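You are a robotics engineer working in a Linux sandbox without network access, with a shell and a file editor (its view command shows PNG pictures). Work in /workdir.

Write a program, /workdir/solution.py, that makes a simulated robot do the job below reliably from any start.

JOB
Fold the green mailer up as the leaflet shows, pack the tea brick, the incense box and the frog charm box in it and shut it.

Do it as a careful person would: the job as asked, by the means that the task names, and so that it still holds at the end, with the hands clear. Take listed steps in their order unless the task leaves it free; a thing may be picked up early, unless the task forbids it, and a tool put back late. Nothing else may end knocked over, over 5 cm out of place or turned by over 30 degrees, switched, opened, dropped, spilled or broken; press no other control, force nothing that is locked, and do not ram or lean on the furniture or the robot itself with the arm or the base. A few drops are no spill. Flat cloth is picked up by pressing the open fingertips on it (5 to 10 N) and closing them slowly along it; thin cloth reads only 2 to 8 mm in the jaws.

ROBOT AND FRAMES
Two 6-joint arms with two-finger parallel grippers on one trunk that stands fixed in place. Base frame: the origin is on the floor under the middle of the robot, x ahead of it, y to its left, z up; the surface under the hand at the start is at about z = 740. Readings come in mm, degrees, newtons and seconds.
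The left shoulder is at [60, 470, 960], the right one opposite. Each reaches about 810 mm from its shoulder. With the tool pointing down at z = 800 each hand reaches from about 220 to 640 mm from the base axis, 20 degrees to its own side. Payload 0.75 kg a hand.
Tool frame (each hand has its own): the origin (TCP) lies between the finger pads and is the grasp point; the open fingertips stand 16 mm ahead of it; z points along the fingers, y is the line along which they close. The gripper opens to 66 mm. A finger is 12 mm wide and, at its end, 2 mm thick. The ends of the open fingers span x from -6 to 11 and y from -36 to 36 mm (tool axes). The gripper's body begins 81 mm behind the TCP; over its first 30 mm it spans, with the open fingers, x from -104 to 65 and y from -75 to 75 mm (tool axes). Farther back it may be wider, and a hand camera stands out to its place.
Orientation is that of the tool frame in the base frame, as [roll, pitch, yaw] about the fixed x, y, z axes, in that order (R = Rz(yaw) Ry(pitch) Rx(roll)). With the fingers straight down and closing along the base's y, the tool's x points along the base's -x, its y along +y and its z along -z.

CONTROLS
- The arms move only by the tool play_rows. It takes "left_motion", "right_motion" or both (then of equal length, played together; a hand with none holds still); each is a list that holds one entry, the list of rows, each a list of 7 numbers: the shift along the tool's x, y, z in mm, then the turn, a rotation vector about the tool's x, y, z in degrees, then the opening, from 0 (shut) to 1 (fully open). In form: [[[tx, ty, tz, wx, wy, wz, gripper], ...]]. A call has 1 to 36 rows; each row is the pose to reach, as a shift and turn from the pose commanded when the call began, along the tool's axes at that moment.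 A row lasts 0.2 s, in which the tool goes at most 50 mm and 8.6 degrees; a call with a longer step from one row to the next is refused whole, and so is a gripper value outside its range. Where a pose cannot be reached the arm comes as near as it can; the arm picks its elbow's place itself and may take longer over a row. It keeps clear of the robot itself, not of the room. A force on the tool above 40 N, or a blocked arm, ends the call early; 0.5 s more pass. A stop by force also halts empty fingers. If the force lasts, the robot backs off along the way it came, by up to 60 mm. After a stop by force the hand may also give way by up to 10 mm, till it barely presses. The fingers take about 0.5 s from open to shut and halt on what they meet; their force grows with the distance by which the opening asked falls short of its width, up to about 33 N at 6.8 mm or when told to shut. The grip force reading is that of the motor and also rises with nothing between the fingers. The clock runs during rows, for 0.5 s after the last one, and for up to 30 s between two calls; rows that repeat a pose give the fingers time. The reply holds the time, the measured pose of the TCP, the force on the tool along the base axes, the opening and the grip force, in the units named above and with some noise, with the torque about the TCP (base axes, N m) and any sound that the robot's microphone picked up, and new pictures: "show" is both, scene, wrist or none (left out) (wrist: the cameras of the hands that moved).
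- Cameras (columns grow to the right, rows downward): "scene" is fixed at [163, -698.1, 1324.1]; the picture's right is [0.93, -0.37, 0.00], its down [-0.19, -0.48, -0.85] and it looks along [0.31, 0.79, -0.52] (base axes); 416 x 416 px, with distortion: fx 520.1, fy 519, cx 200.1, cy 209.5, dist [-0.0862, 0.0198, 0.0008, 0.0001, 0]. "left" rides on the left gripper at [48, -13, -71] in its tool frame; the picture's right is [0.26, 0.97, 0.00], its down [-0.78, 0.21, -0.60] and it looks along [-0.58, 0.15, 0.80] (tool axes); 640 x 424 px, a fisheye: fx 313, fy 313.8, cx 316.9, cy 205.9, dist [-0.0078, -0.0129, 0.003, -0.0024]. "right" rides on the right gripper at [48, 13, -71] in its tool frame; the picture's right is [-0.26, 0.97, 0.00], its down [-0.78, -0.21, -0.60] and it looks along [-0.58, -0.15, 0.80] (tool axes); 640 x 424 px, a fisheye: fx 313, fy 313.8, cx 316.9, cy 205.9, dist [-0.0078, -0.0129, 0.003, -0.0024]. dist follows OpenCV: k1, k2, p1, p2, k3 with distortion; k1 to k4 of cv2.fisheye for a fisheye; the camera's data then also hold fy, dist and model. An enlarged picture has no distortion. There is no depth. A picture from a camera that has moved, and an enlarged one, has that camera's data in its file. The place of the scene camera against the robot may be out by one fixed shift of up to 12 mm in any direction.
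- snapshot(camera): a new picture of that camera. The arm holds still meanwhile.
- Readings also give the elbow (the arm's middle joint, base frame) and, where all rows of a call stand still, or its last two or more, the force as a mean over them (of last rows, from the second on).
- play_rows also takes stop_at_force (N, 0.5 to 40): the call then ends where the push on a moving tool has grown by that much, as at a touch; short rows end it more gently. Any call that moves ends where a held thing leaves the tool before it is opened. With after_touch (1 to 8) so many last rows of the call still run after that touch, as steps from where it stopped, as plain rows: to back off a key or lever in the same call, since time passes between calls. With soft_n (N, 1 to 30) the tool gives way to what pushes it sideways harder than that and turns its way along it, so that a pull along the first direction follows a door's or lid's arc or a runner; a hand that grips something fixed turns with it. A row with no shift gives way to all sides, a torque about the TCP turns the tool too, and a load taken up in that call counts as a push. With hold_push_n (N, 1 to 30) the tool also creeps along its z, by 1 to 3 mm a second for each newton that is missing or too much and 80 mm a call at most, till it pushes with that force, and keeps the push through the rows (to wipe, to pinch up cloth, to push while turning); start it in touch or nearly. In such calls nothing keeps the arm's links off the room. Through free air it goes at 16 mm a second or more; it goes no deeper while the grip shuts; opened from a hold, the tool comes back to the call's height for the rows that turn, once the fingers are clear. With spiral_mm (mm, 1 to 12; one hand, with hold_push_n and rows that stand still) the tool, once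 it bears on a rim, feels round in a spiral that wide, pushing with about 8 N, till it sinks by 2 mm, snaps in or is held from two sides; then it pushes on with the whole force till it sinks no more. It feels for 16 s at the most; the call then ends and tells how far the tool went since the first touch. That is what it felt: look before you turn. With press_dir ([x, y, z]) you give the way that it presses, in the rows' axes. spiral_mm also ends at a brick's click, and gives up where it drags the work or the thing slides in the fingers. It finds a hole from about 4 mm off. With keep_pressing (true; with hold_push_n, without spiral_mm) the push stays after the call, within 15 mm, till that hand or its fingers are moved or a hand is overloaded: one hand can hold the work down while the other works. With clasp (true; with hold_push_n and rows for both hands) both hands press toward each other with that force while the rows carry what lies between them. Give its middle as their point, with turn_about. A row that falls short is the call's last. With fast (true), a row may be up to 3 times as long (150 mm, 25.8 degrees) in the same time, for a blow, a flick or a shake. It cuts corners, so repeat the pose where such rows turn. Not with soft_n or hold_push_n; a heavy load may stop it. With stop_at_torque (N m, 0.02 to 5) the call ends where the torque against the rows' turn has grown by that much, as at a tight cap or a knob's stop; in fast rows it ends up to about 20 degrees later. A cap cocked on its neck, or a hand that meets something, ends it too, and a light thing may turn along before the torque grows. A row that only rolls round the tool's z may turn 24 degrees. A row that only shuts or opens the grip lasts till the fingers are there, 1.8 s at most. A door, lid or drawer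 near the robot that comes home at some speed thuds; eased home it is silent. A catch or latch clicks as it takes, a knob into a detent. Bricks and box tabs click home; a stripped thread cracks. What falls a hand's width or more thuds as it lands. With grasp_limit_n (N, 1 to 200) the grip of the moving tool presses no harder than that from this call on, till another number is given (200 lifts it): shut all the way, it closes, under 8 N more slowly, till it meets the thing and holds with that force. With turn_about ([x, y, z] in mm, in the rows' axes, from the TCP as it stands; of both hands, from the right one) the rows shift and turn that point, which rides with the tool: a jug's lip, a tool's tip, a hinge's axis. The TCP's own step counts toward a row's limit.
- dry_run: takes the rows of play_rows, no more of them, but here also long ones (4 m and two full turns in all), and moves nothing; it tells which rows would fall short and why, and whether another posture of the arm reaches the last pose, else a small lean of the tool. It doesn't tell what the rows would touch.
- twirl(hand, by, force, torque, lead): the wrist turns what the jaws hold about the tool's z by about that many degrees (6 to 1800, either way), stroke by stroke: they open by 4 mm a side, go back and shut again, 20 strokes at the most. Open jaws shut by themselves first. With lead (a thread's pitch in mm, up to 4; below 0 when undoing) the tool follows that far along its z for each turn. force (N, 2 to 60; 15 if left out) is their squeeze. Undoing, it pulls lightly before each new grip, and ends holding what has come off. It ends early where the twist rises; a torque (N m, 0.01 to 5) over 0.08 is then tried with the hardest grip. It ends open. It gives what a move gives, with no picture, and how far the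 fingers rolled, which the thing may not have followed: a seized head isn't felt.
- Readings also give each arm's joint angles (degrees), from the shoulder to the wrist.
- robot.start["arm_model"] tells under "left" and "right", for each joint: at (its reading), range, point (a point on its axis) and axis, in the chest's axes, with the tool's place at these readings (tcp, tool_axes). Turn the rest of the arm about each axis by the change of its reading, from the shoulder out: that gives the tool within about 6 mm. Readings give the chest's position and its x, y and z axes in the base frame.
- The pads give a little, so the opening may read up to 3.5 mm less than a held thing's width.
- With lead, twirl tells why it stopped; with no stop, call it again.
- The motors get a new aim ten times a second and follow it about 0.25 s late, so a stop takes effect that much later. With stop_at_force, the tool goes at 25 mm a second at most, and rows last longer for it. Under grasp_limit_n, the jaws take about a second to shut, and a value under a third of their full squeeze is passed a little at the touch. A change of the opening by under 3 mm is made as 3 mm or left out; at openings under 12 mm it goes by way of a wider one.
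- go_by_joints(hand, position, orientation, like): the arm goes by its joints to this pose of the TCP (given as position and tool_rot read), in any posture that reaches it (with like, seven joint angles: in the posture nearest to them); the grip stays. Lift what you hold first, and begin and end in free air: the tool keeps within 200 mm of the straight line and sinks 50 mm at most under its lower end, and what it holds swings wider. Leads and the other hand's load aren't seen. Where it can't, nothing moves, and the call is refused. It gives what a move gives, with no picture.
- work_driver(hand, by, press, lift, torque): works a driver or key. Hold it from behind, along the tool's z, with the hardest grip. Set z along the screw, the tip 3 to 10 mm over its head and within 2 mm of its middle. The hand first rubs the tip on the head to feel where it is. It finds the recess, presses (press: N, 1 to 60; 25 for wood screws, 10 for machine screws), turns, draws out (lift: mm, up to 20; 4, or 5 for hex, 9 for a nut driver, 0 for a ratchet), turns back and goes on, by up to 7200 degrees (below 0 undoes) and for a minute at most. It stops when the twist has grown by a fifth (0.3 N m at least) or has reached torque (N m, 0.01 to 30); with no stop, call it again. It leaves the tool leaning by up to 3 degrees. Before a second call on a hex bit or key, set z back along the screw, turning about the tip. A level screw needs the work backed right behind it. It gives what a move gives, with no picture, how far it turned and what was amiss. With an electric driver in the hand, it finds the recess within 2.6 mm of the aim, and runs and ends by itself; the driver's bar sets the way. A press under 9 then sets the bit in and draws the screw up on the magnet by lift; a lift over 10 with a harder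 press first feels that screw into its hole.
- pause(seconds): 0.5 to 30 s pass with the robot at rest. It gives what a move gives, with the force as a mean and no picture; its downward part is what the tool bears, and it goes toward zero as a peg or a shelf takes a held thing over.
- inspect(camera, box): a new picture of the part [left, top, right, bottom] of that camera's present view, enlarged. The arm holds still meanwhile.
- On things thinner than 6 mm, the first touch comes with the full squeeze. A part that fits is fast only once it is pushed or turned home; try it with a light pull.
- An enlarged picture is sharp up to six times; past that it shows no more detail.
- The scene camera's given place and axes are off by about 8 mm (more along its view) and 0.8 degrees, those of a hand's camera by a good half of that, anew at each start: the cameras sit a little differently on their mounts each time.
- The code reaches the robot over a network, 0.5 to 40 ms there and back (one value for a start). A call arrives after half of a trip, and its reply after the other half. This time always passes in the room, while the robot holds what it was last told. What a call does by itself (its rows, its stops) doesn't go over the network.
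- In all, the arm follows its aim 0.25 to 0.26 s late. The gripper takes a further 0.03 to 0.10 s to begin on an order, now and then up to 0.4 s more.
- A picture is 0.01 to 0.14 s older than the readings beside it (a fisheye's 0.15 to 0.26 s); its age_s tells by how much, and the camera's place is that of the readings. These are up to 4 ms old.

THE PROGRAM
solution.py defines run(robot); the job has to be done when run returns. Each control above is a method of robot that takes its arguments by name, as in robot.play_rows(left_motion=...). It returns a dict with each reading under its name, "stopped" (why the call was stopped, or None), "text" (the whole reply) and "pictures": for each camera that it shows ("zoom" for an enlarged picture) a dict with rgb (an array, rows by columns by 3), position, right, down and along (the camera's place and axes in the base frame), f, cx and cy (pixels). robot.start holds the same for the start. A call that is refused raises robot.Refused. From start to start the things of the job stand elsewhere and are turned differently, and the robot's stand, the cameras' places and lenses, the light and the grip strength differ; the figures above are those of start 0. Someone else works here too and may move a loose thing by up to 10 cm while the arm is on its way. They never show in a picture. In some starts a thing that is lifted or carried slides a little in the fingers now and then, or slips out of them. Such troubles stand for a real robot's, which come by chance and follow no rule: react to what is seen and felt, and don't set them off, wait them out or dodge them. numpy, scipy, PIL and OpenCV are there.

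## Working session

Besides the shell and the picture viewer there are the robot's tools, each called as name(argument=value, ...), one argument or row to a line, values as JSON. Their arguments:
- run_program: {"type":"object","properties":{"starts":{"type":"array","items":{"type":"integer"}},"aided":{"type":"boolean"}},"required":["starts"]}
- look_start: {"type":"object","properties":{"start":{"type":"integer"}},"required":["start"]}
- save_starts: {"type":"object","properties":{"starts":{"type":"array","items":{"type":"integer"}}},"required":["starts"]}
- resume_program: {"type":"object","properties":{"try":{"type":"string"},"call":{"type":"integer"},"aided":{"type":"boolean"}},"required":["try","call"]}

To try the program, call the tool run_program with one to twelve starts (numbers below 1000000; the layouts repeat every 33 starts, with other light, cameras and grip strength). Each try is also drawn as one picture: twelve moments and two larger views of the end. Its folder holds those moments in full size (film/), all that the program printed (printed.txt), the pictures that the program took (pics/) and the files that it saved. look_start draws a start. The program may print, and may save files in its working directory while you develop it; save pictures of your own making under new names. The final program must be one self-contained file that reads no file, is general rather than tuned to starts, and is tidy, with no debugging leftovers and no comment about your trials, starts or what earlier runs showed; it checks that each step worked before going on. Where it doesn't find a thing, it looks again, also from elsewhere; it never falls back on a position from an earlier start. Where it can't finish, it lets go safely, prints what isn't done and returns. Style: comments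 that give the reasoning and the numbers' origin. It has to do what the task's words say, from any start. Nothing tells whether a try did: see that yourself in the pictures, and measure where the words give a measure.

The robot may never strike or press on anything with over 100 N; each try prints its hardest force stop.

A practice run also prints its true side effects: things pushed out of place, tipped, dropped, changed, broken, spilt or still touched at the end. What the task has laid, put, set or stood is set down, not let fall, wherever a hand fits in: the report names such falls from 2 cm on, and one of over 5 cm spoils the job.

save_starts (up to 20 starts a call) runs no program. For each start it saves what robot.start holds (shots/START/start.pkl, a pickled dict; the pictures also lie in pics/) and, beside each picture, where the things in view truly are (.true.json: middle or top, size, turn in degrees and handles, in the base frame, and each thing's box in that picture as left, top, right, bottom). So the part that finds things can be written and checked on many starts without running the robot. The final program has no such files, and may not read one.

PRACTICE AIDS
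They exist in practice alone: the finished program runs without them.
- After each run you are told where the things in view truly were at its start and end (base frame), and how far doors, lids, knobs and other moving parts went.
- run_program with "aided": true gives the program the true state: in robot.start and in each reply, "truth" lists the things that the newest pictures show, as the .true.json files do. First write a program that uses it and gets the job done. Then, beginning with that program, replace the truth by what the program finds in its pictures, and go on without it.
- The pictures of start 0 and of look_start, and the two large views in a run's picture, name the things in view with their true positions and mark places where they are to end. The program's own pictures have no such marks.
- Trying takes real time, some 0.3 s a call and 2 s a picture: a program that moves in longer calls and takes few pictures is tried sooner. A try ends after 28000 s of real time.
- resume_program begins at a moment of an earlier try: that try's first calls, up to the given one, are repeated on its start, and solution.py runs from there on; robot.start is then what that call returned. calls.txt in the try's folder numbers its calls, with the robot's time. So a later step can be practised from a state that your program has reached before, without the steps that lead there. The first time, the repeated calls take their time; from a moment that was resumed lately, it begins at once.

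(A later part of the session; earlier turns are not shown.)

```bash
cd /workdir; python3 - <<'E'
import pickle
L=pickle.load(open('runs/122_start99/log.pkl','rb'))
for e in L:
    if 'look' in e and e['n']>=237:
        k=e['look']; print(e['n'],k['n'],k['misfit'],'est',{a:round(b) for a,b in k['est'][3].items() if abs(b)>3},'\n   guesses',[round(g[3]['front']) for g in k['guesses']])
E
sed -n 150,300p src/d_see.py; ls runs/122_start99/pics | tail -12; ls dev
```

```text
237 1 48 est {'front': 24, 'back': 76, 'tuck': 6, ('back ear', 1): -3, ('back ear', -1): -13} 
   guesses [24]
246 1 0 est {'front': 161, 'back': 76, 'lid': 4, 'tuck': 5, ('back ear', 1): -7, ('back ear', -1): -13, ('wing', -1): 4} 
   guesses [85, 24]
251 2 0 est {'front': 161, 'back': 77, 'tuck': 6, ('back ear', 1): -12, ('back ear', -1): -14} 
   guesses [161]
261 2 0 est {'front': 161, 'back': 76, 'tuck': 6, ('back ear', 1): -15, ('back ear', -1): -15} 
   guesses [161, 161]
        card = np.isin(patches, patches[(mask > 0) & (patches > 0)])
        wrong = (cv2.erode(mask, np.ones((3, 3))) > 0) & (votes < -.5) | (cv2.dilate(mask, np.ones((3, 3))) == 0) & card
        return 4 * int(cv2.morphologyEx(np.uint8(wrong), cv2.MORPH_OPEN, np.ones((3, 3))).sum())

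    def other_green(self):
        """The parts of the picture with green that is not the mailer's, such as the leaflet's."""
        green = np.uint8((self.picture['votes'] > .5) & (cv2.dilate(self.silhouette(), np.ones((7, 7))) == 0))
        return cv2.dilate(cv2.morphologyEx(green, cv2.MORPH_OPEN, np.ones((3, 3))), np.ones((11, 11))) > 0

    def matches(self, span):
        """Pairs points of the model's edges with the nearest edge in the picture, within `span` pixels across it.
        Gives panels, points on the flat blank, the pixels found and the edges' normals."""
        at = self.pixels(EDGE_PANELS, EDGE_POINTS)
        across = (self.pixels(EDGE_PANELS, EDGE_POINTS + EDGE_WAYS) - at)[:, ::-1] * (1, -1)
        across /= np.linalg.norm(across, axis=1)[:, None] + 1e-9
        faces = [EDGE_POINTS + side * CARD / 2 * UP for side in (1, -1)]
        outlines = [self.pixels(EDGE_PANELS, face) for face in faces]
        mask, walk, found = self.drawn([at, *outlines], 1), np.arange(-span - 3, span + 3.1, .5), []

        def add(chosen, flat, pixels, normals, strength_along):
            if len(chosen):
                strength = strength_along(pixels[chosen, None] + normals[chosen, None] * walk[:, None])
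                a, b, c = strength[:, :-2], strength[:, 1:-1], strength[:, 2:]
                peaks = (b > a) & (b >= c) & (b > 1) & (b > .4 * strength.max(1)[:, None])
                where = walk[7:-7] + .25 * (a - c) / np.minimum(a + c - 2 * b, -1e-9)
                nearest = where[np.arange(len(chosen)), np.where(peaks, np.abs(where), 1e9).argmin(1)]
                chosen, nearest = chosen[peaks.any(1)], nearest[peaks.any(1)]
                found.append((EDGE_PANELS[chosen], flat[chosen], pixels[chosen] + normals[chosen] * nearest[:, None], normals[chosen]))

        def step(line):
            """From card, green or brown, up to something paler that is not green."""
            green, bright, brown = (sample(self.picture[layer], line, 0) for layer in ('green', 'bright', 'line'))
            fits = ((green[:, :-12] > .25) | (brown[:, 3:-9] > .02)) & (green[:, 12:] < .15) & (bright[:, 12:] > .3)
            return fits * (bright[:, 8:-4] - bright[:, 4:-8]) / .06

        for (face, outline), way in itertools.product(zip(faces, outlines), (across, -across)):
            around = sample(mask, outline[:, None] + way[:, None] * vec(-2, 1.6, 4, 7)[:, None])
            add(np.flatnonzero((around[:, 0] > .5) & (np.abs(around[:, 1:]).max(1) < .25)), face, outline, way, step)
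        add(self.cut_edges(), EDGE_POINTS, at, across, lambda line: sample(self.picture['line'], line, 0)[:, 6:-6] / .015)
        return [np.concatenate(parts) for parts in zip(*found)] or [np.zeros(0, int), np.zeros((0, 3)), *np.zeros((2, 0, 2))]

    def misses(self, matches):
        panels, flat, found, normals = matches
        return ((self.pixels(panels, flat) - found) * normals).sum(1)


def robust_fit(misses, first, span):
    return least_squares(misses, first, loss='soft_l1' if span > 8 else 'cauchy', f_scale=max(.7, span / 6))


def fit_camera(picture, mailer, spans):
    """The shift and turn of the camera that lay the model on the blank, or None if nothing does."""
    change = np.zeros(6)
    for span in spans:
        matches = Sight(shifted(picture, change), mailer).matches(span)
        if len(matches[0]) < 80:
            return None
        fit = robust_fit(lambda c: np.r_[Sight(shifted(picture, c), mailer).misses(matches), c[:3] / 30, c[3:] / 8],
                         change, span)
        change = fit.x
    return change if np.median(np.abs(fit.fun)) < .4 else None


def fit_arms(views, mailer):
    """Finds the arms' errors and the blank's place from views (arm, joints, picture); returns the place and how
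    many views of the worse arm agree with it."""
    arms = list({arm.name: arm for arm, _, _ in views}.values())
    # How large each error may be: the wrist sags most, and the foot is tied loosely since only the gap between
    # the two arms matters.
    spread = np.tile([.5, .5, .5, 1.5, 3, .5, 8, 3, 2, 3, 3, 3, .5, .5, .5], len(arms))
    for spans in ((40, 25, 15, 8, 5, 3), (20, 10, 5, 3, 3)):
        changes = [fit_camera(arm.camera(picture, q), mailer, spans) for arm, q, picture in views]
        fitted = [(arm, q, picture, shifted(arm.camera(picture, q), change))
                  for (arm, q, picture), change in zip(views, changes) if change is not None]

        def misses(values):
            errors = dict(zip(arms, values[3:].reshape(-1, 15)))
            spin, origin = rz(values[2] - mailer.yaw), vec(*values[:2], TABLE)
            found = []
            for arm, q, picture, seen in fitted:
                camera = arm.camera(picture, q, errors[arm])
                found += [camera['position'] - origin - spin @ (seen['position'] - mailer.origin),
                          120 * sum(np.cross(spin @ seen[k], camera[k]) for k in ('right', 'down', 'along'))]
            return np.r_[np.ravel(found), values[3:] / spread]

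        first = np.r_[mailer.x, mailer.y, mailer.yaw, np.ravel([arm.errors for arm in arms])]
        fit = least_squares(misses, first, loss='soft_l1')
        for arm, errors in zip(arms, fit.x[3:].reshape(-1, 15)):
            arm.errors = errors
        mailer = Mailer(*fit.x[:3])
    agree = np.abs(fit.fun[:6 * len(fitted)]).reshape(-1, 6).max(1) < 4
    return mailer, min(sum(ok and view[0] is arm for ok, view in zip(agree, fitted)) for arm in arms)


def search_mailer(mailer, ranges, merit):
    """The mailer of most merit, found by changing one thing at a time: each crease through its range, alone or with
    the next one bent back by as much, and then the place."""
    def tried(best, changes):
        options = [best[1].changed(change) for change in changes]
        return max([best, *((merit(option), option) for option in options)], key=lambda option: option[0])

    best = merit(mailer), mailer
    for _ in range(3):
        before = best[0]
        for name, (low, high) in ranges.items():
            folds, angles = best[1].folds, np.arange(low, high, 5.)
            best = tried(best, [{name: a} for a in angles] + [
                {name: a, other: np.clip(folds[other] + folds[name] - a, *ranges[other])}
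                for a in angles for other in FURTHER_CREASES.get(name, ()) if other in ranges])
        for step in (24, 12, 6, 3):
            was = None
            while was is not best:
                was, best = best, tried(best, ({key: best[1].value(key) + way * step * unit} for way in (1, -1)
                                               for key, unit in (('x', 1), ('y', 1), ('yaw', .4))))
        if best[0] < before + 100:
            break
    return best[1]


def fit_mailer(pictures, mailer, spreads):
    """Lays the mailer's edges on those in the pictures. Each crease is held to its angle by its spread, and each
    camera to its place by what the calibration leaves: some 0.7 mm and 0.15 degrees."""
    spreads = {'x': 10, 'y': 10, 'yaw': 4, **spreads}
    first = np.r_[[mailer.value(key) for key in spreads], np.zeros(6 * len(pictures))]
    weights = 3 / np.r_[list(spreads.values()), np.tile([.7] * 3 + [.15] * 3, len(pictures))]

    def sights(values):
        moved = mailer.changed(dict(zip(spreads, values)))
        return [Sight(shifted(picture, change), moved) for picture, change in zip(pictures, values[len(spreads):].reshape(-1, 6))]

    values = first
    for span in (12, 8, 5, 3):
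        matches = [sight.matches(span) for sight in sights(values)]
        for _ in range(2):
            def misses(v):
                return np.concatenate([sight.misses(pairs) for sight, pairs in zip(sights(v), matches)])
            now = misses(values)
            slopes = np.array([(misses(values + step) - now) / .01 for step in .01 * np.eye(len(values))]).T
            trust = 1 / (1 + (now / (span / 3)) ** 2)
            values = values - np.linalg.solve(slopes.T * trust @ slopes + np.diag(weights ** 2),
                                              slopes.T @ (trust * now) + weights ** 2 * (values - first))
    return mailer.changed({key: np.clip(value, *fold_range(key)) if key in CREASES else value for key, value in zip(spreads, values)})


def track_mailer(pictures, guesses, creases):
    """The mailer in the pictures, and its misfit with them. A step has left it near one of the guesses, most likely
    the first. Only if none of that fits are the creases searched that they all agree on, and the table around."""
    worked = {name: fold_range(name) for name in creases if len({guess.folds[name] for guess in guesses}) > 1}
    others = {name: np.clip(guesses[0].folds[name] + vec(-45, 45), *fold_range(name)) for name in creases}

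    def surprise(mailer, guess):
280_left.json
280_left.png
290_left.json
290_left.png
294_left.json
294_left.png
295_right.json
295_right.png
305_left.json
305_left.png
306_right.json
306_right.png
base.py
clear.py
cover.py
cover2.py
ctl.py
d_see_old.py
dbg.py
ds.py
e1.py
e2.py
e3.py
e4.py
e5.py
e6.py
e7.py
e8.py
e9.py
ed.py
eis.py
env.py
env2.py
evc.py
evi.py
evm.py
evs.py
gripmap.py
hold.py
itempic.py
itemset.py
itemstat.py
kin.py
lidst.py
mis.py
mk.sh
mkds.py
model.py
ops.py
par.sh
prer.py
rect.py
relook.py
retry.py
rimtip.py
rolls.py
rolls2.py
sheet.py
sides.sh
src_080
src_081
src_087
src_103
src_104
src_104pre
src_108
src_109
src_110
src_115
src_119
src_122
tr.sh
tru.py
v.sh
vi.py
vj.py
vw.py
```

```bash
cd /workdir; sed -n 95,150p src/d_see.py; sed -n 295,325p src/d_see.py; grep -n "def fold_range" -A8 src/*.py; cat dev/relook.py; cat dev/evm.py | head -40
```

```text
    return PANEL_MAP[cells[..., 0], cells[..., 1]]


PANEL_MAP = panel_map()
EDGE_PANELS, EDGE_POINTS, EDGE_WAYS = edge_samples()
EDGE_OUTWARD = np.cross(EDGE_WAYS, UP)
EDGE_IS_CUT = panel_at(EDGE_POINTS + EDGE_OUTWARD) < 0
EDGE_STARTS = np.flatnonzero(np.diff(EDGE_PANELS)) + 1


class Sight:
    """How a given mailer would look in a picture."""

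    def __init__(self, picture, mailer):
        self.picture, placed = picture, mailer.placements()
        self.axes, self.shifts = (np.array([placed[name][k] for name in PANELS]) for k in (0, 1))

    def pixels(self, panels, flat):
        return project(self.picture, np.einsum('nij,nj->ni', self.axes[panels], flat) + self.shifts[panels])

    def drawn(self, outlines, scale):
        mask = np.zeros((np.array(self.picture['green'].shape) * scale).astype(int), np.float32)
        for outline in outlines:
            for corners in np.split(np.int32(((outline + .5) * scale - .5) * 8), EDGE_STARTS):
                cv2.fillPoly(mask, [corners], 1, shift=3)
        return mask

    def cut_edges(self):
        """The samples of cut edges that face the camera and are not behind a panel."""
        eyes = np.einsum('pji,pj->pi', self.axes, self.picture['position'] - self.shifts)
        rays = eyes[EDGE_PANELS] - EDGE_POINTS
        facing = np.flatnonzero(EDGE_IS_CUT & ((rays * EDGE_OUTWARD).sum(1) > .4 * np.linalg.norm(rays, axis=1)))
        panels = EDGE_PANELS[facing]
        rays = -np.einsum('nij,nj->ni', self.axes[panels], rays[facing]) @ self.axes
        share = (CARD / 2 - eyes[:, 2:]) / (rays[..., 2] + 1e-9)
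        hit = panel_at(eyes[:, None] + share[..., None] * rays) == np.arange(len(PANELS))[:, None]
        return facing[~(hit & (share > 0) & (share < .99)).any(0)]

    def silhouette(self):
        return self.drawn([self.pixels(EDGE_PANELS, EDGE_POINTS)], .5)

    def agreement(self):
        """About the number of pixels that speak for this mailer, less those against it."""
        at, picture = self.pixels(EDGE_PANELS, EDGE_POINTS), self.picture
        lines = np.zeros_like(picture['line_votes'])
        cells = np.int32(at[self.cut_edges()] / 2)
        cells = cells[((cells >= 0) & (cells < lines.shape[::-1])).all(1)]
        lines[cells[:, 1], cells[:, 0]] = 1
        return 4 * (np.vdot(self.drawn([at], .5), picture['votes']) - np.vdot(lines, picture['no_line'])
                    + 2 * np.vdot(cv2.dilate(lines, np.ones((5, 5))), picture['line_votes']))

    def misfit(self):
        """The number of pixels that are table well within the model, or card that goes on well beyond it."""
        mask, votes = self.silhouette(), self.picture['votes']
        _, patches = cv2.connectedComponents(cv2.morphologyEx(np.uint8(votes > .5), cv2.MORPH_OPEN, np.ones((3, 3))))
        card = np.isin(patches, patches[(mask > 0) & (patches > 0)])
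    """The mailer in the pictures, and its misfit with them. A step has left it near one of the guesses, most likely
    the first. Only if none of that fits are the creases searched that they all agree on, and the table around."""
    worked = {name: fold_range(name) for name in creases if len({guess.folds[name] for guess in guesses}) > 1}
    others = {name: np.clip(guesses[0].folds[name] + vec(-45, 45), *fold_range(name)) for name in creases}

    def surprise(mailer, guess):
        off = {name: abs(mailer.folds[name] - guess.folds[name]) for name in CREASES}
        return 60 * (guess is not guesses[0]) + norm(mailer.origin - guess.origin) + sum(
            min(3 * angle, 90) if name in worked else min(8 * angle, 200) for name, angle in off.items())

    def merit(mailer):
        return sum(Sight(picture, mailer).agreement() for picture in pictures) - min(surprise(mailer, guess) for guess in guesses)

    def elsewhere(mailer):
        shifts = itertools.product(range(-120, 121, 30), range(-120, 121, 30), range(-40, 41, 20))
        return max((Mailer(mailer.x + x, mailer.y + y, mailer.yaw + yaw, mailer.folds) for x, y, yaw in shifts), key=merit)

    starts = guesses
    for ranges in (worked, {**others, **worked}):
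        mailer = max((search_mailer(start, ranges, merit) for start in starts), key=merit)
        mailer = fit_mailer(pictures, mailer, {name: 12 if name in worked or mailer.folds[name] != guesses[0].folds[name] else 3
                                               for name in creases})
        # A model that lies on nothing at all has no misfit, but the real mailer fills thousands of pixels.
        misfit = max(2000 - merit(mailer), *(Sight(picture, mailer).misfit() for picture in pictures))
        if misfit < 80:
            break
        starts = [mailer, elsewhere(guesses[0])] if misfit > 500 else [mailer]
    return mailer, misfit


def lid_by_print(pictures, mailer):
src/c_card.py:64:def fold_range(name):
src/c_card.py-65-    """The angles that a crease can take."""
src/c_card.py-66-    return {'front': (-1, 165), 'back': (-1, 165), 'lid': (-30, 100), 'side': (-1, 92), 'top': (-6, 115), 'inner': (-6, 125)}.get(
src/c_card.py-67-        name if isinstance(name, str) else name[0], (-35, 175))
src/c_card.py-68-
src/c_card.py-69-
src/c_card.py-70-def folded(folds, axes=np.eye(3), shift=NONE):
src/c_card.py-71-    """For each panel the turn and shift that take it from the flat blank to its place."""
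src/c_card.py-72-    placed = {None: (axes, shift)}
# relook.py run_start n... : repeats logged looks offline ('all' for every one, printing only odd ones)
exec(open('/workdir/dev/ds.py').read())
d=sys.argv[1]; L=pickle.load(open(f'/workdir/runs/{d}/log.pkl','rb'))
class R: start=L[0] if 'arm_model' in L[0] else pickle.load(open('/workdir/shots/14/start.pkl','rb'))
b=Job(R); low=1e9; ims=[]
for i,e in enumerate(L):
    k=e.get('look')
    if not k or not(sys.argv[2]=='all' or str(e['n']) in sys.argv[2:]): continue
    pics=[]
    for j,x in enumerate([x for x in L[:i+1] if x['control']=='snapshot'][::-1][:k['n']+k['extra']]):
        (name,p),=x['pictures'].items(); a=b.arms[1 if name=='left' else -1]; a.__dict__.update(x['arm'][a.sign]); p=a.camera(developed(p),a.q)
        if j<k['n']:
            c,og=k['watch'][a.sign]; p=shifted(p,c); p['votes'][og&(p['votes']>0)]=0
        pics.append(p)
    if sys.argv[2]=='all':
        ag=sum(Sight(p,Mailer(*k['est'])).agreement() for p in pics); low=min(low,ag)
        if ag<6000: print(e['n'],round(ag),k['n'],k['misfit'])
        continue
    t=time.time(); m,mis=track_mailer(pics,[Mailer(*g) for g in k['guesses']],k['creases'])
    print(e['n'],'est',fm((m.x,m.y,m.yaw)),'was',fm(k['est'][:3]),'true',fm(k.get('true',[0]*3)[:3]),'mis',mis,'cpu %.1f'%(time.time()-t),*[f'{short(c)}={m.folds[c]:.0f}' for c in k['creases']])
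    ims+=[wire(p,m) for p in pics]
if ims: sheet(ims,2,640)
else: print('lowest',low)
# evm.py run... : tracks the mailer through the logged looks; results in tmp/ev_<run>.pkl
exec(open('/workdir/dev/ds.py').read())
cv2.setNumThreads(1)
for run in sys.argv[1:]:
    b,D=load(run); est=None; last=None; res=[]
    for i,o in enumerate(o for o in D['looks'] if o['use'][0]=='mailer'):
        pics=watched(b,D,o); prior=D['fix'](o['prior']); true=D['fix'](o['after'])
        if est is None: est=last=Mailer(prior.x,prior.y,prior.yaw) if 'slid' not in o['stage'] else prior
        # own estimate, changed where the program expected a change
        exp=est.changed({k:prior.value(k) for k in ['x','y','yaw',*CREASES] if prior.value(k)!=last.value(k)})
        G=[exp,est] if any(exp.value(k)!=est.value(k) for k in ['x','y','yaw',*CREASES]) else [exp]; sd=o['side']
        SP=exp.changed({('side',sd):50,('top',sd):50,('inner',sd):60})
        if 'raising the side' in o['stage'] and exp.folds['side',sd]>80:
            if exp.folds['top',sd]==78: G.append(SP)
            elif exp.folds['top',sd]!=90: G.insert(0,SP)
        t=time.time(); new,mis=track_mailer(pics,G,CREASES)
        fresh={k:o['T'][n]['now'] for n,k in TRUE.items() if n in o['T'] and o['T'][n]['n']>=o['n']-1}
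        T=lambda m:(m.x,m.y,m.yaw,m.folds)
        res.append(dict(i=i,n=o['n'],stage=o['stage'],side=o['side'],nv=len(pics),arms=[v[0] for v in o['views']],est=T(new),exp=T(exp),true=T(true),fresh=fresh,mis=mis,cpu=time.time()-t,tilt=o['T']['green mailer']['tilt']))
        est,last=new,true
    pickle.dump(res,open(f'/workdir/tmp/ev_{run}.pkl','wb'))
```

```bash
cd /workdir; python3 -c "
from PIL import Image
a=[Image.open('runs/122_start99/pics/%s.png'%n) for n in ('290_left','294_left','295_right','305_left')]
o=Image.new('RGB',(1280,848))
for k,i in enumerate(a): o.paste(i,(k%2*640,k//2*424))
o.save('tmp/v.png')"; grep -h "WRONG" runs/12[0-2]_start*/trace.txt runs/11[5-9]_start*/trace.txt | sed 's/.*WRONG//' | tr ' ' '\n' | grep -E "^(front|back)=" | sort | uniq -c | sort -k2 | head -60
```

```text
      1 front=86+75
```

View /workdir/tmp/v.png

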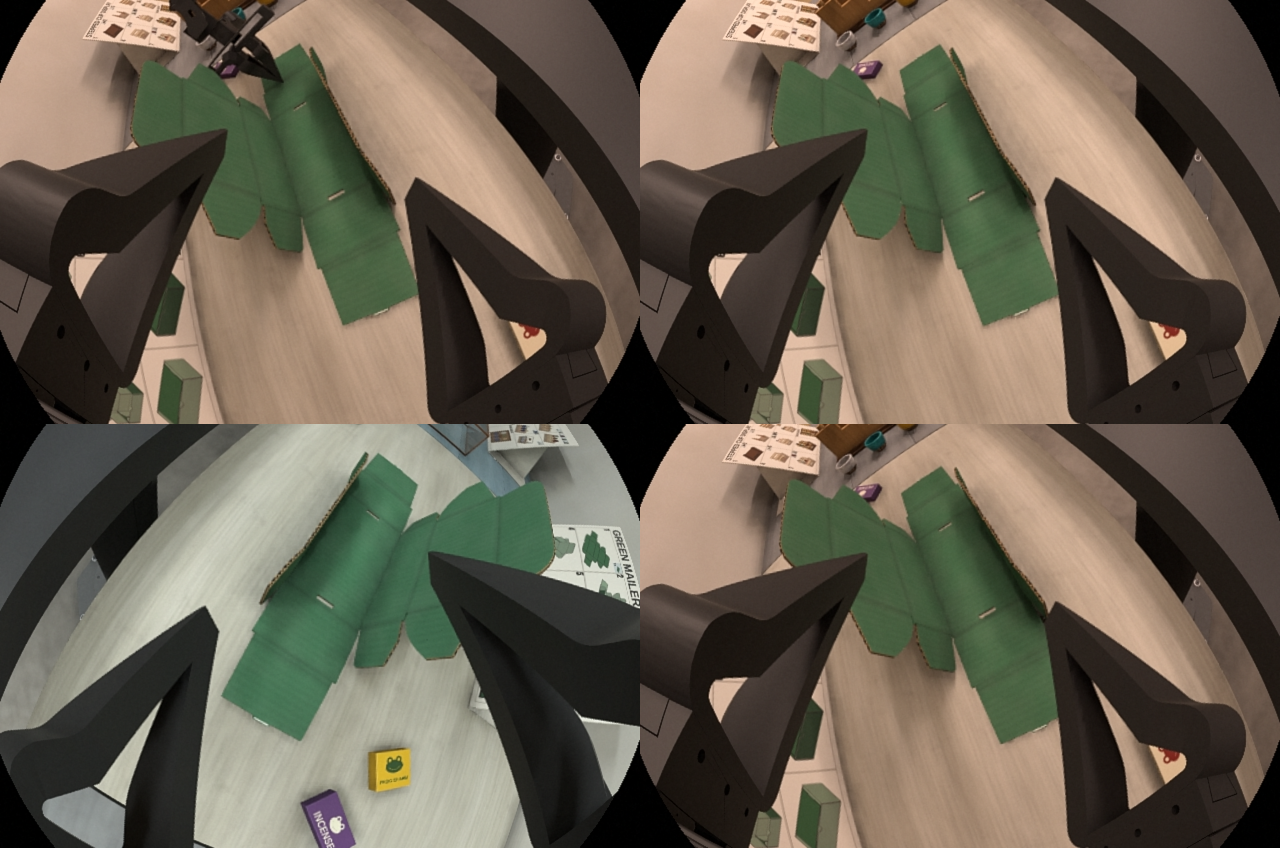

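```bash
cd /workdir; cat > dev/rng.py <<'E'
import pickle,glob,collections,numpy as np,sys
R=collections.defaultdict(list); E=collections.defaultdict(list)
for f in sorted(glob.glob('runs/1[12]*_start*/log.pkl')):
    try: L=pickle.load(open(f,'rb'))
    except Exception as e: print(f,e); continue
    for e in L:
        k=e.get('look')
        if k and 'true' in k:
            for a,b in k['true'][3].items():
                n=a if isinstance(a,str) else a[0]
                if b!=k['est'][3][a]: R[n].append(b)
                E[n].append(k['est'][3][a])
for n in R: print(n,len(R[n]),'true',np.percentile(R[n],[0,1,99,100]).round(),'est',np.percentile(E[n],[0,1,99,100]).round())
E
time python3 dev/rng.py; df -h /workdir | tail -1
```

```text
lid 1387 true [-3. -1.  2. 92.] est [-4. -2. 91. 92.]
tuck 817 true [ 0.  0. 82. 88.] est [ -1.  -1.  90. 104.]
front ear 2937 true [-14. -12.  93.  93.] est [-35. -12.  93.  94.]
wing 2868 true [ -2.  -1.  94. 103.] est [ -2.  -1. 103. 121.]
side 2620 true [-0.  0. 90. 90.] est [-1. -1. 90. 91.]
top 2707 true [-0. -0. 95. 95.] est [-6. -2. 90. 95.]
back ear 2656 true [-16. -15.  92.  93.] est [-16. -14.  92.  94.]
inner 2422 true [ 0.  0. 97. 99.] est [ -6.  -3.  90. 108.]
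front 1312 true [ 0.  0. 90. 90.] est [ -1.  -0.  90. 161.]
back 1307 true [ 0.  0. 90. 91.] est [-1. -0. 91. 92.]
/dev/vda        252G  8.4G   73G  11% /
real	0m8.371s
user	0m5.123s
sys	0m2.900s
```

```bash
cd /workdir; grep -h "WRONG" runs/122_start*/trace.txt | cut -c1-150 | head -60; grep -n -B6 -A3 "TROUBLE" runs/122_start100/trace.txt | cut -c1-200
```

```text
542 LOOK 1 1 mis 0 d -0.9 1.0 -0.1 S-=83 T-=89 I-=-6 WRONG I-=91-97
584 LOOK 1 0 mis 0 d 1.5 8.4 -0.3 W-=113 WRONG W-=90+23
592 LOOK 2 0 mis 0 d 0.7 0.0 -0.2 W+=-0 WRONG W-=90+20
599 LOOK 1 0 mis 0 d 0.8 0.8 0.0 WRONG W-=90+18
605 LOOK 1 0 mis 0 d 0.9 0.7 -0.2 W+=17 WRONG W-=90+18
622 LOOK 2 0 mis 0 d 0.2 -0.2 -0.3 W-=103 WRONG W-=90+13
629 LOOK 1 0 mis 0 d 0.7 0.8 -0.1 WRONG W-=90+11
635 LOOK 1 0 mis 0 d 0.7 0.8 -0.1 W+=93 WRONG W-=90+10
434 LOOK 1 1 mis 0 d 1.2 0.4 0.2 S+=85 T+=-0 I+=79 WRONG T+=95-95
667 LOOK 1 0 mis 0 d 0.9 6.7 0.7 W-=107 WRONG W-=88+19
675 LOOK 2 0 mis 0 d 0.9 0.3 0.3 W-=101 WRONG W-=88+13
682 LOOK 1 0 mis 0 d 0.9 -0.6 0.3 WRONG W-=88+13
707 LOOK 2 0 mis 0 d 0.9 0.1 0.3 lid=91 tuck=91 WRONG W-=89+12
765 LOOK 1 0 mis 0 d 0.9 7.9 0.6 W-=112 WRONG W-=90+22
773 LOOK 2 0 mis 0 d 0.7 1.0 0.4 WRONG W-=90+21
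780 LOOK 1 0 mis 0 d 0.2 1.1 0.3 WRONG W-=90+21
802 LOOK 2 0 mis 0 d 1.0 0.8 0.6 lid=91 tuck=91 WRONG W-=90+21
306 LOOK 1 0 mis 60 d 0.7 0.8 0.2 BE+=82 WRONG BE+=90-8
312 LOOK 1 0 mis 76 d 0.5 0.7 0.3 BE-=90 WRONG BE+=90-8
448 LOOK 1 1 mis 416 d 0.2 0.6 0.8 S+=89 T+=89 I+=97 BE-=78 WRONG BE-=90-12
463 LOOK 1 0 mis 0 d 0.8 1.2 0.4 WRONG BE-=90-7
705 LOOK 1 0 mis 0 d 0.1 7.2 0.7 W-=110 WRONG W-=90+20
713 LOOK 2 0 mis 0 d 0.2 0.8 0.4 W-=105 WRONG W-=90+15
720 LOOK 1 0 mis 0 d 1.1 1.6 0.7 WRONG W-=90+12
726 LOOK 1 0 mis 0 d 1.7 1.2 0.8 W+=92 WRONG W-=90+9
680 LOOK 1 0 mis 0 d -0.1 7.5 -0.2 W-=111 WRONG W-=90+21
688 LOOK 2 0 mis 0 d 0.7 -0.8 -0.5 W-=106 WRONG W-=90+16
695 LOOK 1 0 mis 0 d 0.5 -0.9 -0.6 WRONG W-=90+16
717 LOOK 2 0 mis 0 d 0.3 -1.3 -0.3 lid=92 tuck=91 WRONG W-=90+16
635 LOOK 1 0 mis 0 d 1.9 3.6 0.2 W-=99 WRONG W-=91+8
637 LOOK 1 0 mis 0 d -0.4 6.4 0.1 W-=107 WRONG W-=90+17
645 LOOK 2 0 mis 0 d -0.1 0.3 -0.3 W-=100 WRONG W-=90+10
652 LOOK 1 0 mis 0 d 0.4 -0.6 -0.3 WRONG W-=90+9
671 LOOK 2 0 mis 0 d -0.4 -0.1 -0.3 lid=92 tuck=91 WRONG W-=90+9
246 LOOK 1 0 mis 0 d 1.2 0.8 0.7 front=161 WRONG front=86+75
161-329 == mark fold_ears t 1003.8
162-329 # standing the back wall up -1 stage 0 [0] m 408 2 4 
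163-329      choose (180, -24) -92.0
164-331      pin [  0. -40.   3.] [ 0.2 -0.  -1. ] 10.2
165-335      press [ 4.  6. 20.]
166-336 look 1 0 mis 0 d -0.2 -1.4 -0.4
167:336 TROUBLE Trouble('the right hand cannot make its stroke') ['<lambda>:2048', 'stand_back_wall:1491', 'push_over:1392', 'prepare:1263', 'approach:1050']
168-342 look 2 0 mis 0 d -0.8 -1.4 -0.5
169-342 # standing the back wall up -1 stage 0 [1] m 408 2 4 
170-342 # sliding the mailer into place -1 stage 0 [0] m 408 2 4 
```

```bash
cd /workdir; grep -h -A1 "# standing the back wall up.*stage 0" runs/122_start*/trace.txt runs/119_start*/trace.txt | grep -v "^--" | paste - - | cut -c1-150; echo; awk '/== mark make_sides/,/== mark pack/' runs/122_start103/trace.txt | cut -c1-170 | head -120
```

```text
329 # standing the back wall up -1 stage 0 [0] m 408 2 4 	329      choose (180, -24) -92.0
342 # standing the back wall up -1 stage 0 [1] m 408 2 4 	342 # sliding the mailer into place -1 stage 0 [0] m 408 2 4 
286 # standing the back wall up -1 stage 0 [0] m 412 -1 3 	286      choose (0, 0) -100.0
291 # standing the back wall up -1 stage 0 [1] m 411 -2 3 	291 # sliding the mailer into place -1 stage 0 [0] m 411 -2 3 
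320 # standing the back wall up -1 stage 0 [0] m 406 3 3 	320      choose (180, -24) -91.3
334 # standing the back wall up -1 stage 0 [1] m 405 3 3 	334 # sliding the mailer into place -1 stage 0 [0] m 405 3 3 
294 # standing the back wall up -1 stage 0 [0] m 407 1 3 	294      choose (180, -24) -93.8
307 # standing the back wall up -1 stage 0 [1] m 407 0 3 	307 # sliding the mailer into place -1 stage 0 [0] m 407 0 3 
337 # standing the back wall up -1 stage 0 [0] m 409 -0 -4 	337      choose (210, 0) 28.5
366 # standing the back wall up -1 stage 0 [0] m 413 -1 5 	366      choose (0, 0) -100.0
372 # standing the back wall up -1 stage 0 [1] m 413 -1 5 	372 # sliding the mailer into place -1 stage 0 [0] m 413 -1 5 
340 # standing the back wall up -1 stage 0 [0] m 408 -3 4 	340      choose (180, -24) 13.0
330 # standing the back wall up -1 stage 0 [0] m 412 0 5 	330      choose (0, 0) -100.0
335 # standing the back wall up -1 stage 0 [1] m 412 -0 5 	335 # sliding the mailer into place -1 stage 0 [0] m 412 -0 5 
316 # standing the back wall up -1 stage 0 [0] m 410 2 -4 	316      choose (210, 0) 27.4
325 # standing the back wall up -1 stage 0 [0] m 407 -3 1 	325      choose (210, -12) 21.0
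292 # standing the back wall up -1 stage 0 [0] m 413 2 -3 	292      choose (210, 0) 23.8
293 # standing the back wall up -1 stage 0 [0] m 402 -2 -2 	293      choose (210, 0) 26.6
306 # standing the back wall up -1 stage 0 [0] m 409 2 -3 	306      choose (210, 0) 25.8
361 # standing the back wall up -1 stage 0 [0] m 413 -2 -5 	361      choose (210, 0) 29.1
312 # standing the back wall up -1 stage 0 [0] m 412 1 6 	312      choose (0, 0) -100.0
318 # standing the back wall up -1 stage 0 [1] m 412 1 6 	318 # sliding the mailer into place -1 stage 0 [0] m 412 1 6 
305 # standing the back wall up -1 stage 0 [0] m 402 0 -2 	305      choose (210, 0) 28.3
307 # standing the back wall up -1 stage 0 [0] m 406 -1 -2 	307      choose (210, 0) 27.2
323 # standing the back wall up -1 stage 0 [0] m 400 -1 1 	323      choose (210, -12) 23.8
289 # standing the back wall up -1 stage 0 [0] m 410 -1 -3 	289      choose (210, 0) 25.8
316 # standing the back wall up -1 stage 0 [0] m 409 -2 -3 	316      choose (210, 0) 25.9

506 == mark make_sides t 1494.9
508 item tea w 0.48 no 582 288 270 d -12.7 -5.0 87
511 item inc w 0.86 ok 580 -304 256 d -8.1 1.9 -179
511 item fro w 0.76 ok 502 -346 180 d -0.2 0.6 0
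520 item tea w 0.84 ok 596 296 180 d 1.8 3.0 -3
521 # packing the tea brick -1 stage 0 [0] m 403 1 -0 
521      carry tea brick None 0 [381. 270. 740.]
521      carry tea brick None 0 [381. 270. 740.]
521      drag tea brick [-65.   -0.6   0. ] [ 0.2 -0.1 -1. ]
527    dragged at 130 300 19 miss 3.8 2.6 2.5 F 3 0 8 gap 0.0 | m 402.0 7.0 0.0 tea 124 291 8 5/0 inc 189 -305 8 76/0 fro 103 -346 8 1/0
534 look 2 0 mis 0 d 0.4 0.2 0.1
536 item tea w 0.81 ok 530 292 180 d 0.3 1.8 -4
539 item inc w 0.81 ok 580 -304 256 d -8.6 2.4 -179
539 item fro w 0.75 ok 502 -346 180 d -0.2 1.1 0
540      carry tea brick left 28.0 [381. 270. 740.]
543 item tea w 0.92 ok 530 291 184 d 0.8 0.8 -0
543      carry tea brick left 28.0 [381. 270. 740.]
545 item tea w 0.92 ok 532 291 184 d 1.8 0.8 -0
547 item tea w 0.95 ok 531 291 184 d 1.3 0.8 -0
549    gripped at 129 292 4 miss -0.0 0.0 -0.6 F 1 -1 -0 gap 45.5 | m 402.0 7.0 0.0 tea 125 292 9 5/0 inc 189 -305 8 76/0 fro 103 -346 8 1/0
550    carried at -20 268 28 miss 0.4 -0.7 -0.5 F -1 -0 -2 gap 45.5 | m 402.0 7.0 0.0 tea -23 268 34 1/0 inc 189 -305 8 76/0 fro 103 -346 8 1/0
551 look 1 0 mis 0 d 0.4 0.1 0.0
552    over at -2 23 87 miss -0.2 0.4 -2.1 F 2 -3 -1 gap 45.5 | m 402.3 6.9 0.1 tea -4 24 93 1/1 inc 188 -305 8 76/0 fro 102 -346 8 1/0
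554    down at 9 23 6 miss 0.9 -0.2 -2.1 F 3 -4 -2 gap 45.5 | m 402.2 7.0 0.0 tea 7 23 12 1/0 inc 189 -305 8 76/0 fro 103 -346 8 1/0
561 item tea w 0.88 ok 410 25 180 d -0.4 1.2 -0
563    left at -20 208 250 miss 0.3 0.4 -0.8 F -0 -0 -1 gap 65.5 | m 402.0 7.0 0.0 tea 7 23 11 1/0 inc 189 -305 8 76/0 fro 103 -346 8 1/0
563 # packing the tea brick 1 stage 1 [1] m 403 1 -1 
563 # packing the incense box 1 stage 0 [0] m 403 1 -1 
563      carry incense box None 0 [ 381. -270.  740.]
563      carry incense box None 0 [ 381. -270.  740.]
563      drag incense box [-46.4  45.5   0. ] [ 0.2  0.1 -1. ]
567    dragged at 126 -259 2 miss -7.5 -1.4 -14.4 F 3 1 -1 gap 0.0 | m 402.0 7.2 0.0 tea 7 23 11 1/0 inc 185 -300 8 77/0 fro 103 -346 8 1/0
572 look 2 0 mis 0 d 0.3 0.1 0.1
577 item inc w 0.82 ok 576 -300 256 d -8.2 1.9 180
577 item fro w 0.75 ok 502 -346 180 d -0.2 1.1 0
578      carry incense box None 0 [ 381. -270.  740.]
578      carry incense box None 0 [ 381. -270.  740.]
578      drag incense box [-46.4  45.6   0. ] [ 0.2  0.1 -1. ]
582    dragged at 121 -255 2 miss -8.6 -1.8 -14.4 F 1 0 -2 gap 0.0 | m 402.0 7.2 0.0 tea 7 23 11 1/0 inc 190 -295 8 77/0 fro 103 -346 8 1/0
587 look 2 0 mis 0 d 0.5 0.2 0.1
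592 item inc w 0.83 ok 582 -294 256 d -8.2 2.5 180
592 item fro w 0.76 ok 502 -346 180 d -0.2 1.1 0
593      carry incense box None 0 [ 381. -270.  740.]
593      carry incense box None 0 [ 381. -270.  740.]
593      drag incense box [-56.6  32.    0. ] [ 0.2  0.1 -1. ]
597    dragged at 117 -264 1 miss -6.8 -3.3 -14.6 F 1 -0 -1 gap 0.0 | m 402.0 7.2 0.0 tea 7 23 11 1/0 inc 190 -295 8 77/0 fro 103 -346 8 1/0
602 look 2 0 mis 0 d 0.4 0.3 0.1
607 item inc w 0.84 ok 582 -294 256 d -7.7 2.5 180
607 item fro w 0.76 ok 502 -346 180 d -0.2 0.6 0
608      carry incense box None 0 [ 381. -270.  740.]
608      carry incense box None 0 [ 381. -270.  740.]
608      drag incense box [-56.6  32.    0. ] [ 0.2  0.1 -1. ]
612    dragged at 119 -266 1 miss -5.8 -4.9 -14.5 F 1 -1 -1 gap 0.0 | m 402.0 7.2 0.0 tea 7 23 11 1/0 inc 189 -295 8 77/0 fro 103 -346 8 1/0
617 look 2 0 mis 0 d 0.3 0.4 0.1
622 item inc w 0.82 ok 581 -294 257 d -7.7 2.4 -179
622 item fro w 0.77 ok 502 -346 180 d -0.7 1.1 0
623      carry incense box None 0 [ 381. -270.  740.]
623      carry incense box None 0 [ 381. -270.  740.]
623      drag incense box [-56.6  32.    0. ] [ 0.2  0.1 -1. ]
627    dragged at 117 -265 1 miss -6.7 -4.0 -14.6 F 1 -0 -1 gap 0.0 | m 402.0 7.2 0.0 tea 7 23 11 1/0 inc 189 -295 8 77/0 fro 103 -346 8 1/0
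632 look 2 0 mis 0 d 0.3 0.1 0.1
637 item inc w 0.84 ok 581 -294 256 d -7.7 2.4 180
637 item fro w 0.75 ok 502 -346 180 d -0.2 0.6 0
638      carry incense box None 0 [ 381. -270.  740.]
638      carry incense box None 0 [ 381. -270.  740.]
638      drag incense box [-56.6  32.    0. ] [ 0.2  0.1 -1. ]
642    dragged at 117 -265 1 miss -6.9 -4.4 -14.8 F 0 -2 -1 gap 0.0 | m 402.0 7.2 0.0 tea 7 23 11 1/0 inc 189 -295 8 77/0 fro 103 -346 8 1/0
647 look 2 0 mis 0 d 0.4 0.1 0.1
652 item inc w 0.85 ok 581 -293 256 d -7.7 3.4 180
652 item fro w 0.76 ok 502 -345 180 d -0.7 1.6 0
653      carry incense box None 0 [ 381. -270.  740.]
653      carry incense box None 0 [ 381. -270.  740.]
653      drag incense box [-56.6  32.    0. ] [ 0.2  0.1 -1. ]
657    dragged at 117 -261 1 miss -7.3 -1.6 -14.6 F 2 1 -1 gap 0.0 | m 402.0 7.2 0.0 tea 7 23 11 1/0 inc 190 -295 8 77/0 fro 103 -346 8 1/0
662 look 2 0 mis 0 d 0.4 0.2 0.1
667 item inc w 0.85 ok 582 -294 256 d -8.2 2.5 180
667 item fro w 0.76 ok 502 -346 180 d -0.2 0.6 0
668      carry incense box None 0 [ 381. -270.  740.]
668      carry incense box None 0 [ 381. -270.  740.]
668      drag incense box [-56.6  32.    0. ] [ 0.2  0.1 -1. ]
672    dragged at 127 -264 17 miss 2.8 -2.8 0.9 F 2 -1 8 gap 0.0 | m 402.0 7.2 0.0 tea 7 23 11 1/0 inc 135 -264 8 77/0 fro 103 -346 8 1/0
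677 look 2 0 mis 0 d 0.6 0.1 0.1
682 item inc w 0.84 ok 528 -263 254 d -6.0 1.9 178
682 item fro w 0.77 ok 502 -346 180 d -0.2 0.6 0
683 TROUBLE Trouble('the incense box cannot be gripped') ['<lambda>:2071', 'put_in:1921']
685 look 2 0 mis 0 d 0.4 0.4 0.1
690 item inc w 0.83 ok 528 -263 256 d -6.0 1.9 180
690 item fro w 0.77 ok 502 -346 180 d -0.2 0.6 0
691 # packing the incense box 1 stage 0 [1] m 403 1 -1 
691      carry incense box right 10.8 [ 381. -270.  740.]
691      carry incense box right 29.2 [ 381. -270.  740.]
693 item inc w 1.00 ok 534 -264 76 d 0.5 0.4 0
693      carry incense box right 28.8 [ 381. -270.  740.]
695 item inc w 1.00 ok 534 -264 76 d 0.5 0.4 0
697 item inc w 1.00 ok 534 -264 76 d 0.5 0.4 0
699    gripped at 132 -269 4 miss -0.4 -1.2 -1.4 F 3 1 -1 gap 35.3 | m 402.0 7.2 0.0 tea 7 23 11 1/0 inc 133 -263 8 76/0 fro 103 -346 8 1/0
700    carried at -23 -271 30 miss 0.7 0.1 0.7 F 0 1 -1 gap 35.3 | m 402.0 7.2 0.0 tea 7 23 11 1/0 inc -18 -271 35 -1/0 fro 103 -346 8 1/0
704 item inc w 1.00 ok 382 -270 -2 d 0.0 0.8 0
704      carry incense box right 23.7 [ 381. -270.  740.]
707 item inc w 1.00 ok 382 -272 -2 d 0.5 -0.2 0
709 item inc w 0.99 ok 382 -272 -0 d 0.5 -0.7 1
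711    gripped at -14 -272 6 miss 0.5 -0.2 1.0 F -1 -1 1 gap 35.3 | m 402.0 7.2 0.0 tea 7 23 11 1/0 inc -18 -272 8 -1/0 fro 103 -346 8 1/0
712    carried at -15 -271 29 miss 0.6 0.3 -0.1 F 1 1 -1 gap 35.3 | m 402.0 7.2 0.0 tea 7 23 11 1/0 inc -19 -271 31 0/0 fro 103 -346 8 1/0
713 look 1 0 mis 0 d 0.4 0.9 0.1
714    over at -1 -27 90 miss 0.6 0.6 0.9 F 1 3 0 gap 35.3 | m 402.3 7.1 -0.1 tea 7 23 11 1/0 inc -5 -27 92 0/0 fro 103 -346 8 1/0
716    down at 10 -27 9 miss 2.4 0.6 0.6 F 3 5 3 gap 35.3 | m 402.2 7.0 0.0 tea 7 23 11 1/0 inc 7 -27 11 0/0 fro 103 -346 8 1/0
723 item inc w 0.95 ok 409 -24 -2 d -0.3 2.2 -1
725    left at -44 -215 228 miss 2.0 0.1 1.9 F -0 1 -0 gap 66.1 | m 402.0 7.7 0.0 tea 7 23 11 1/0 inc 7 -28 11 0/0 fro 103 -347 8 1/0
725 # packing the incense box 1 stage 1 [2] m 403 2 -0 
725 # packing the frog charm box 1 stage 0 [0] m 403 2 -0 
725      carry frog charm box right 26.0 [ 381. -270.  740.]
728 item fro w 0.93 ok 504 -346 180 d 1.8 0.6 -0
728      carry frog charm box right 26.2 [ 381. -270.  740.]
730 item fro w 0.93 ok 504 -346 180 d 1.8 0.6 -0
732 item fro w 0.93 ok 504 -346 180 d 1.3 0.6 -0
734    gripped at 108 -348 6 miss 0.2 -1.0 0.8 F -1 0 -0 gap 43.0 | m 402.0 7.9 0.0 tea 7 23 11 1/0 inc 7 -28 11 0/0 fro 104 -348 9 -1/0
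735    carried at -15 -272 28 miss 0.5 -0.5 -1.0 F 0 1 -2 gap 43.0 | m 402.0 7.6 0.0 tea 7 23 11 1/0 inc 7 -28 11 0/0 fro -20 -273 31 0/0
736 look 1 0 mis 0 d 0.6 0.9 0.0
737    over at -1 16 91 miss 1.0 -0.4 2.4 F -3 -5 -2 gap 43.0 | m 402.3 7.9 0.1 tea 7 23 11 1/0 inc 7 -28 11 -0/0 fro -5 16 94 -1/0
739    down at 10 15 28 miss 2.1 -0.6 2.9 F -1 -1 -1 gap 43.2 | m 402.2 7.8 0.0 tea 7 23 11 1/0 inc 7 -27 11 0/0 fro 6 16 31 -1/0
```

```bash
cd /workdir; grep -n "def set_after" -A4 src/*.py; python3 - <<'E'
exec(open('dev/ed.py').read())
cut('c_card.py','def fold_range','def folded','''def fold_range(name):
    """The angles at which a crease can rest. It springs back, so that no panel stays much beyond square."""
    ranges = {'front': (-1, 93), 'back': (-1, 93), 'side': (-1, 92), 'top': (-6, 115), 'inner': (-6, 125), 'lid': (-30, 100),
              'front ear': (-25, 100), 'back ear': (-25, 100), 'wing': (-35, 105), 'tuck': (-35, 105)}
    return ranges[name if isinstance(name, str) else name[0]]


''')
rep('g_fold.py','''    def stand_back_wall(self, side):
        """Folding the ears has bent the back wall out again: a push on the lid's wing stands it up."""
        self.face(side)
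''','''    def stand_back_wall(self):
        """Folding the ears has bent the back wall out again: a push on the lid's wing stands it up."""
        self.face(self.lid_side())
''')
rep('g_fold.py','''    def fold(self, *names):''','''    def lid_side(self):
        """The side toward which the lid is turned, and whose hand reaches behind it more easily."""
        return 1 if self.mailer.yaw > 0 else -1

    def fold(self, *names):''')
rep('j_plan.py',"(lambda n: self.stand_back_wall((-1, 1)[n % 2]), self.bent_by(81, 'back')))","(lambda _: self.stand_back_wall(), self.bent_by(81, 'back')))")
rep('j_plan.py',"        last = 1 if self.mailer.yaw > 0 else -1  # the hand that the mailer is turned to suit goes on to shut it\n","        last = self.lid_side()  # that hand goes on to shut it\n")
rep('j_plan.py',"        near = -1 if self.mailer.yaw > 0 else 1\n","        near = -self.lid_side()\n")
rep('j_plan.py',"lambda: self.is_inside(item)),\n                         look=","lambda: self.is_inside(item)),\n                         tries=7, look=")
rep('j_plan.py',"*stages, tries=3, look","*stages, tries=4, look")
rep('j_plan.py',"self.bent_by(74, 'back')), tries=4)","self.bent_by(74, 'back')))")
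rep('j_plan.py',"not in self.creases), tries=4)","not in self.creases))")
rep('i_pack.py',"""            stroke = [pose.moved(way) for way in (50 * UP, 10 * UP, NONE, step, step + 50 * UP)]
""","""            stroke = [pose.moved(60 * UP, grip=1), *(pose.moved(way) for way in (50 * UP, 10 * UP, NONE, step, step + 50 * UP))]
""")
cut('i_pack.py','    def bring_in_reach','    def is_still_there','''    def drag(self, item, arm):
        """Returns whether there was a stroke for it. Seen from afar, an item's place may be out by 12 mm, enough for
        the fingertip to slide off it, so the open hand first looks from just above."""
        for _ in range(6):
            stroke, step = next(self.drags(item, arm), (None, None))
            if not stroke:
                return False
            self.report('drag', item.name, step, stroke[0].axes[:, 2])
            self.approach(arm, stroke)
            if self.is_still_there(item, arm, 3):
                break
        else:
            raise Trouble(f'the {item.name} does not stay where it was seen')
        _, above, near, on, there, _ = stroke
        self.go(arm, above, above, above, near)
        self.go(arm, on, on.moved(push=-7 * UP), speed=2)
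        self.go(arm, there.moved(push=-7 * UP + step / 35), speed=6)
        self.peek_arm(arm, 'dragged')
        self.lift_off(arm, 50 * UP)
        item.at = item.at + self.frame @ step
        self.things[item.name] = item.cloud()
        return True

    def bring_in_reach(self, item):
        """An item that cannot be gripped where it lies is dragged away; if the folded box is too near even for that,
        the box is towed away from it."""
        arm = self.arms[1 if self.local(item.at)[1] > 0 else -1]
        self.stand_back(self.arms[-arm.sign])
        if not self.drag(item, arm):
            away = (*SQUARE_PLACE[:2] - np.sign(item.at[:2] - SQUARE_PLACE[:2]) * (30, 60), 0)
            if len(self.locked) < 2 or self.astray(*away) < 3:
                raise Trouble(f'the {item.name} lies out of reach')
            self.tow(*away)
            self.face(1)
        self.locate()
        self.find_items()

''')
E
cat dev/ds.py | head -12; cd src; ./mk.sh t1.py; cd ..; OMP_NUM_THREADS=1 python3 dev/relook.py 122_start99 246; cd src; V=0 L=4 OMP_NUM_THREADS=1 python3 dry.py t1.py
```

```text
src/c_card.py:80:def set_after(angle):
src/c_card.py-81-    """Where a crease comes to rest after being bent this far: it keeps a good half, beyond the first 10 degrees."""
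src/c_card.py-82-    return .57 * max(angle - 10, 0)
src/c_card.py-83-
src/c_card.py-84-
# dataset helpers: exec'd after the solution's source
import pickle,glob,sys,os,time
src=''.join(open(f).read() for f in sorted(glob.glob('/workdir/src/[a-s]_*.py')))+open('/workdir/src/z_dev.py').read()
open('/workdir/tmp/all_ds.py','w').write(src)
exec(compile(src,'/workdir/tmp/all_ds.py','exec'))
def sheet(ims,cols,width,path='/workdir/tmp/s.png'):
    ims=[cv2.resize(im,(width,int(width*im.shape[0]/im.shape[1])),interpolation=cv2.INTER_AREA) for im in ims]
    h=max(im.shape[0] for im in ims); out=np.zeros((h*-(-len(ims)//cols),width*cols,3),np.uint8)
    for k,im in enumerate(ims): out[k//cols*h:k//cols*h+im.shape[0],k%cols*width:(k%cols+1)*width]=im
    Image.fromarray(out).save(path)
def label(im,text):
    im=np.ascontiguousarray(im).copy(); cv2.putText(im,text,(4,22),0,.7,(255,255,0),2); return im
246 est 414 -1 -2 was 412 -1 -3 true 411 -1 -3 mis 0 cpu 0.7 front=86 back=77 lid=3 tuck=5 FE+=-3 BE+=-7 W+=1 S+=0 T+=-0 I+=-0 FE-=1 BE-=-11 W-=5 S-=-1 T-=0 I-=1
drag tea brick -65 0
drag incense box -46 46
layout 4  ok cpu 48 sim 1611 calls 479
```

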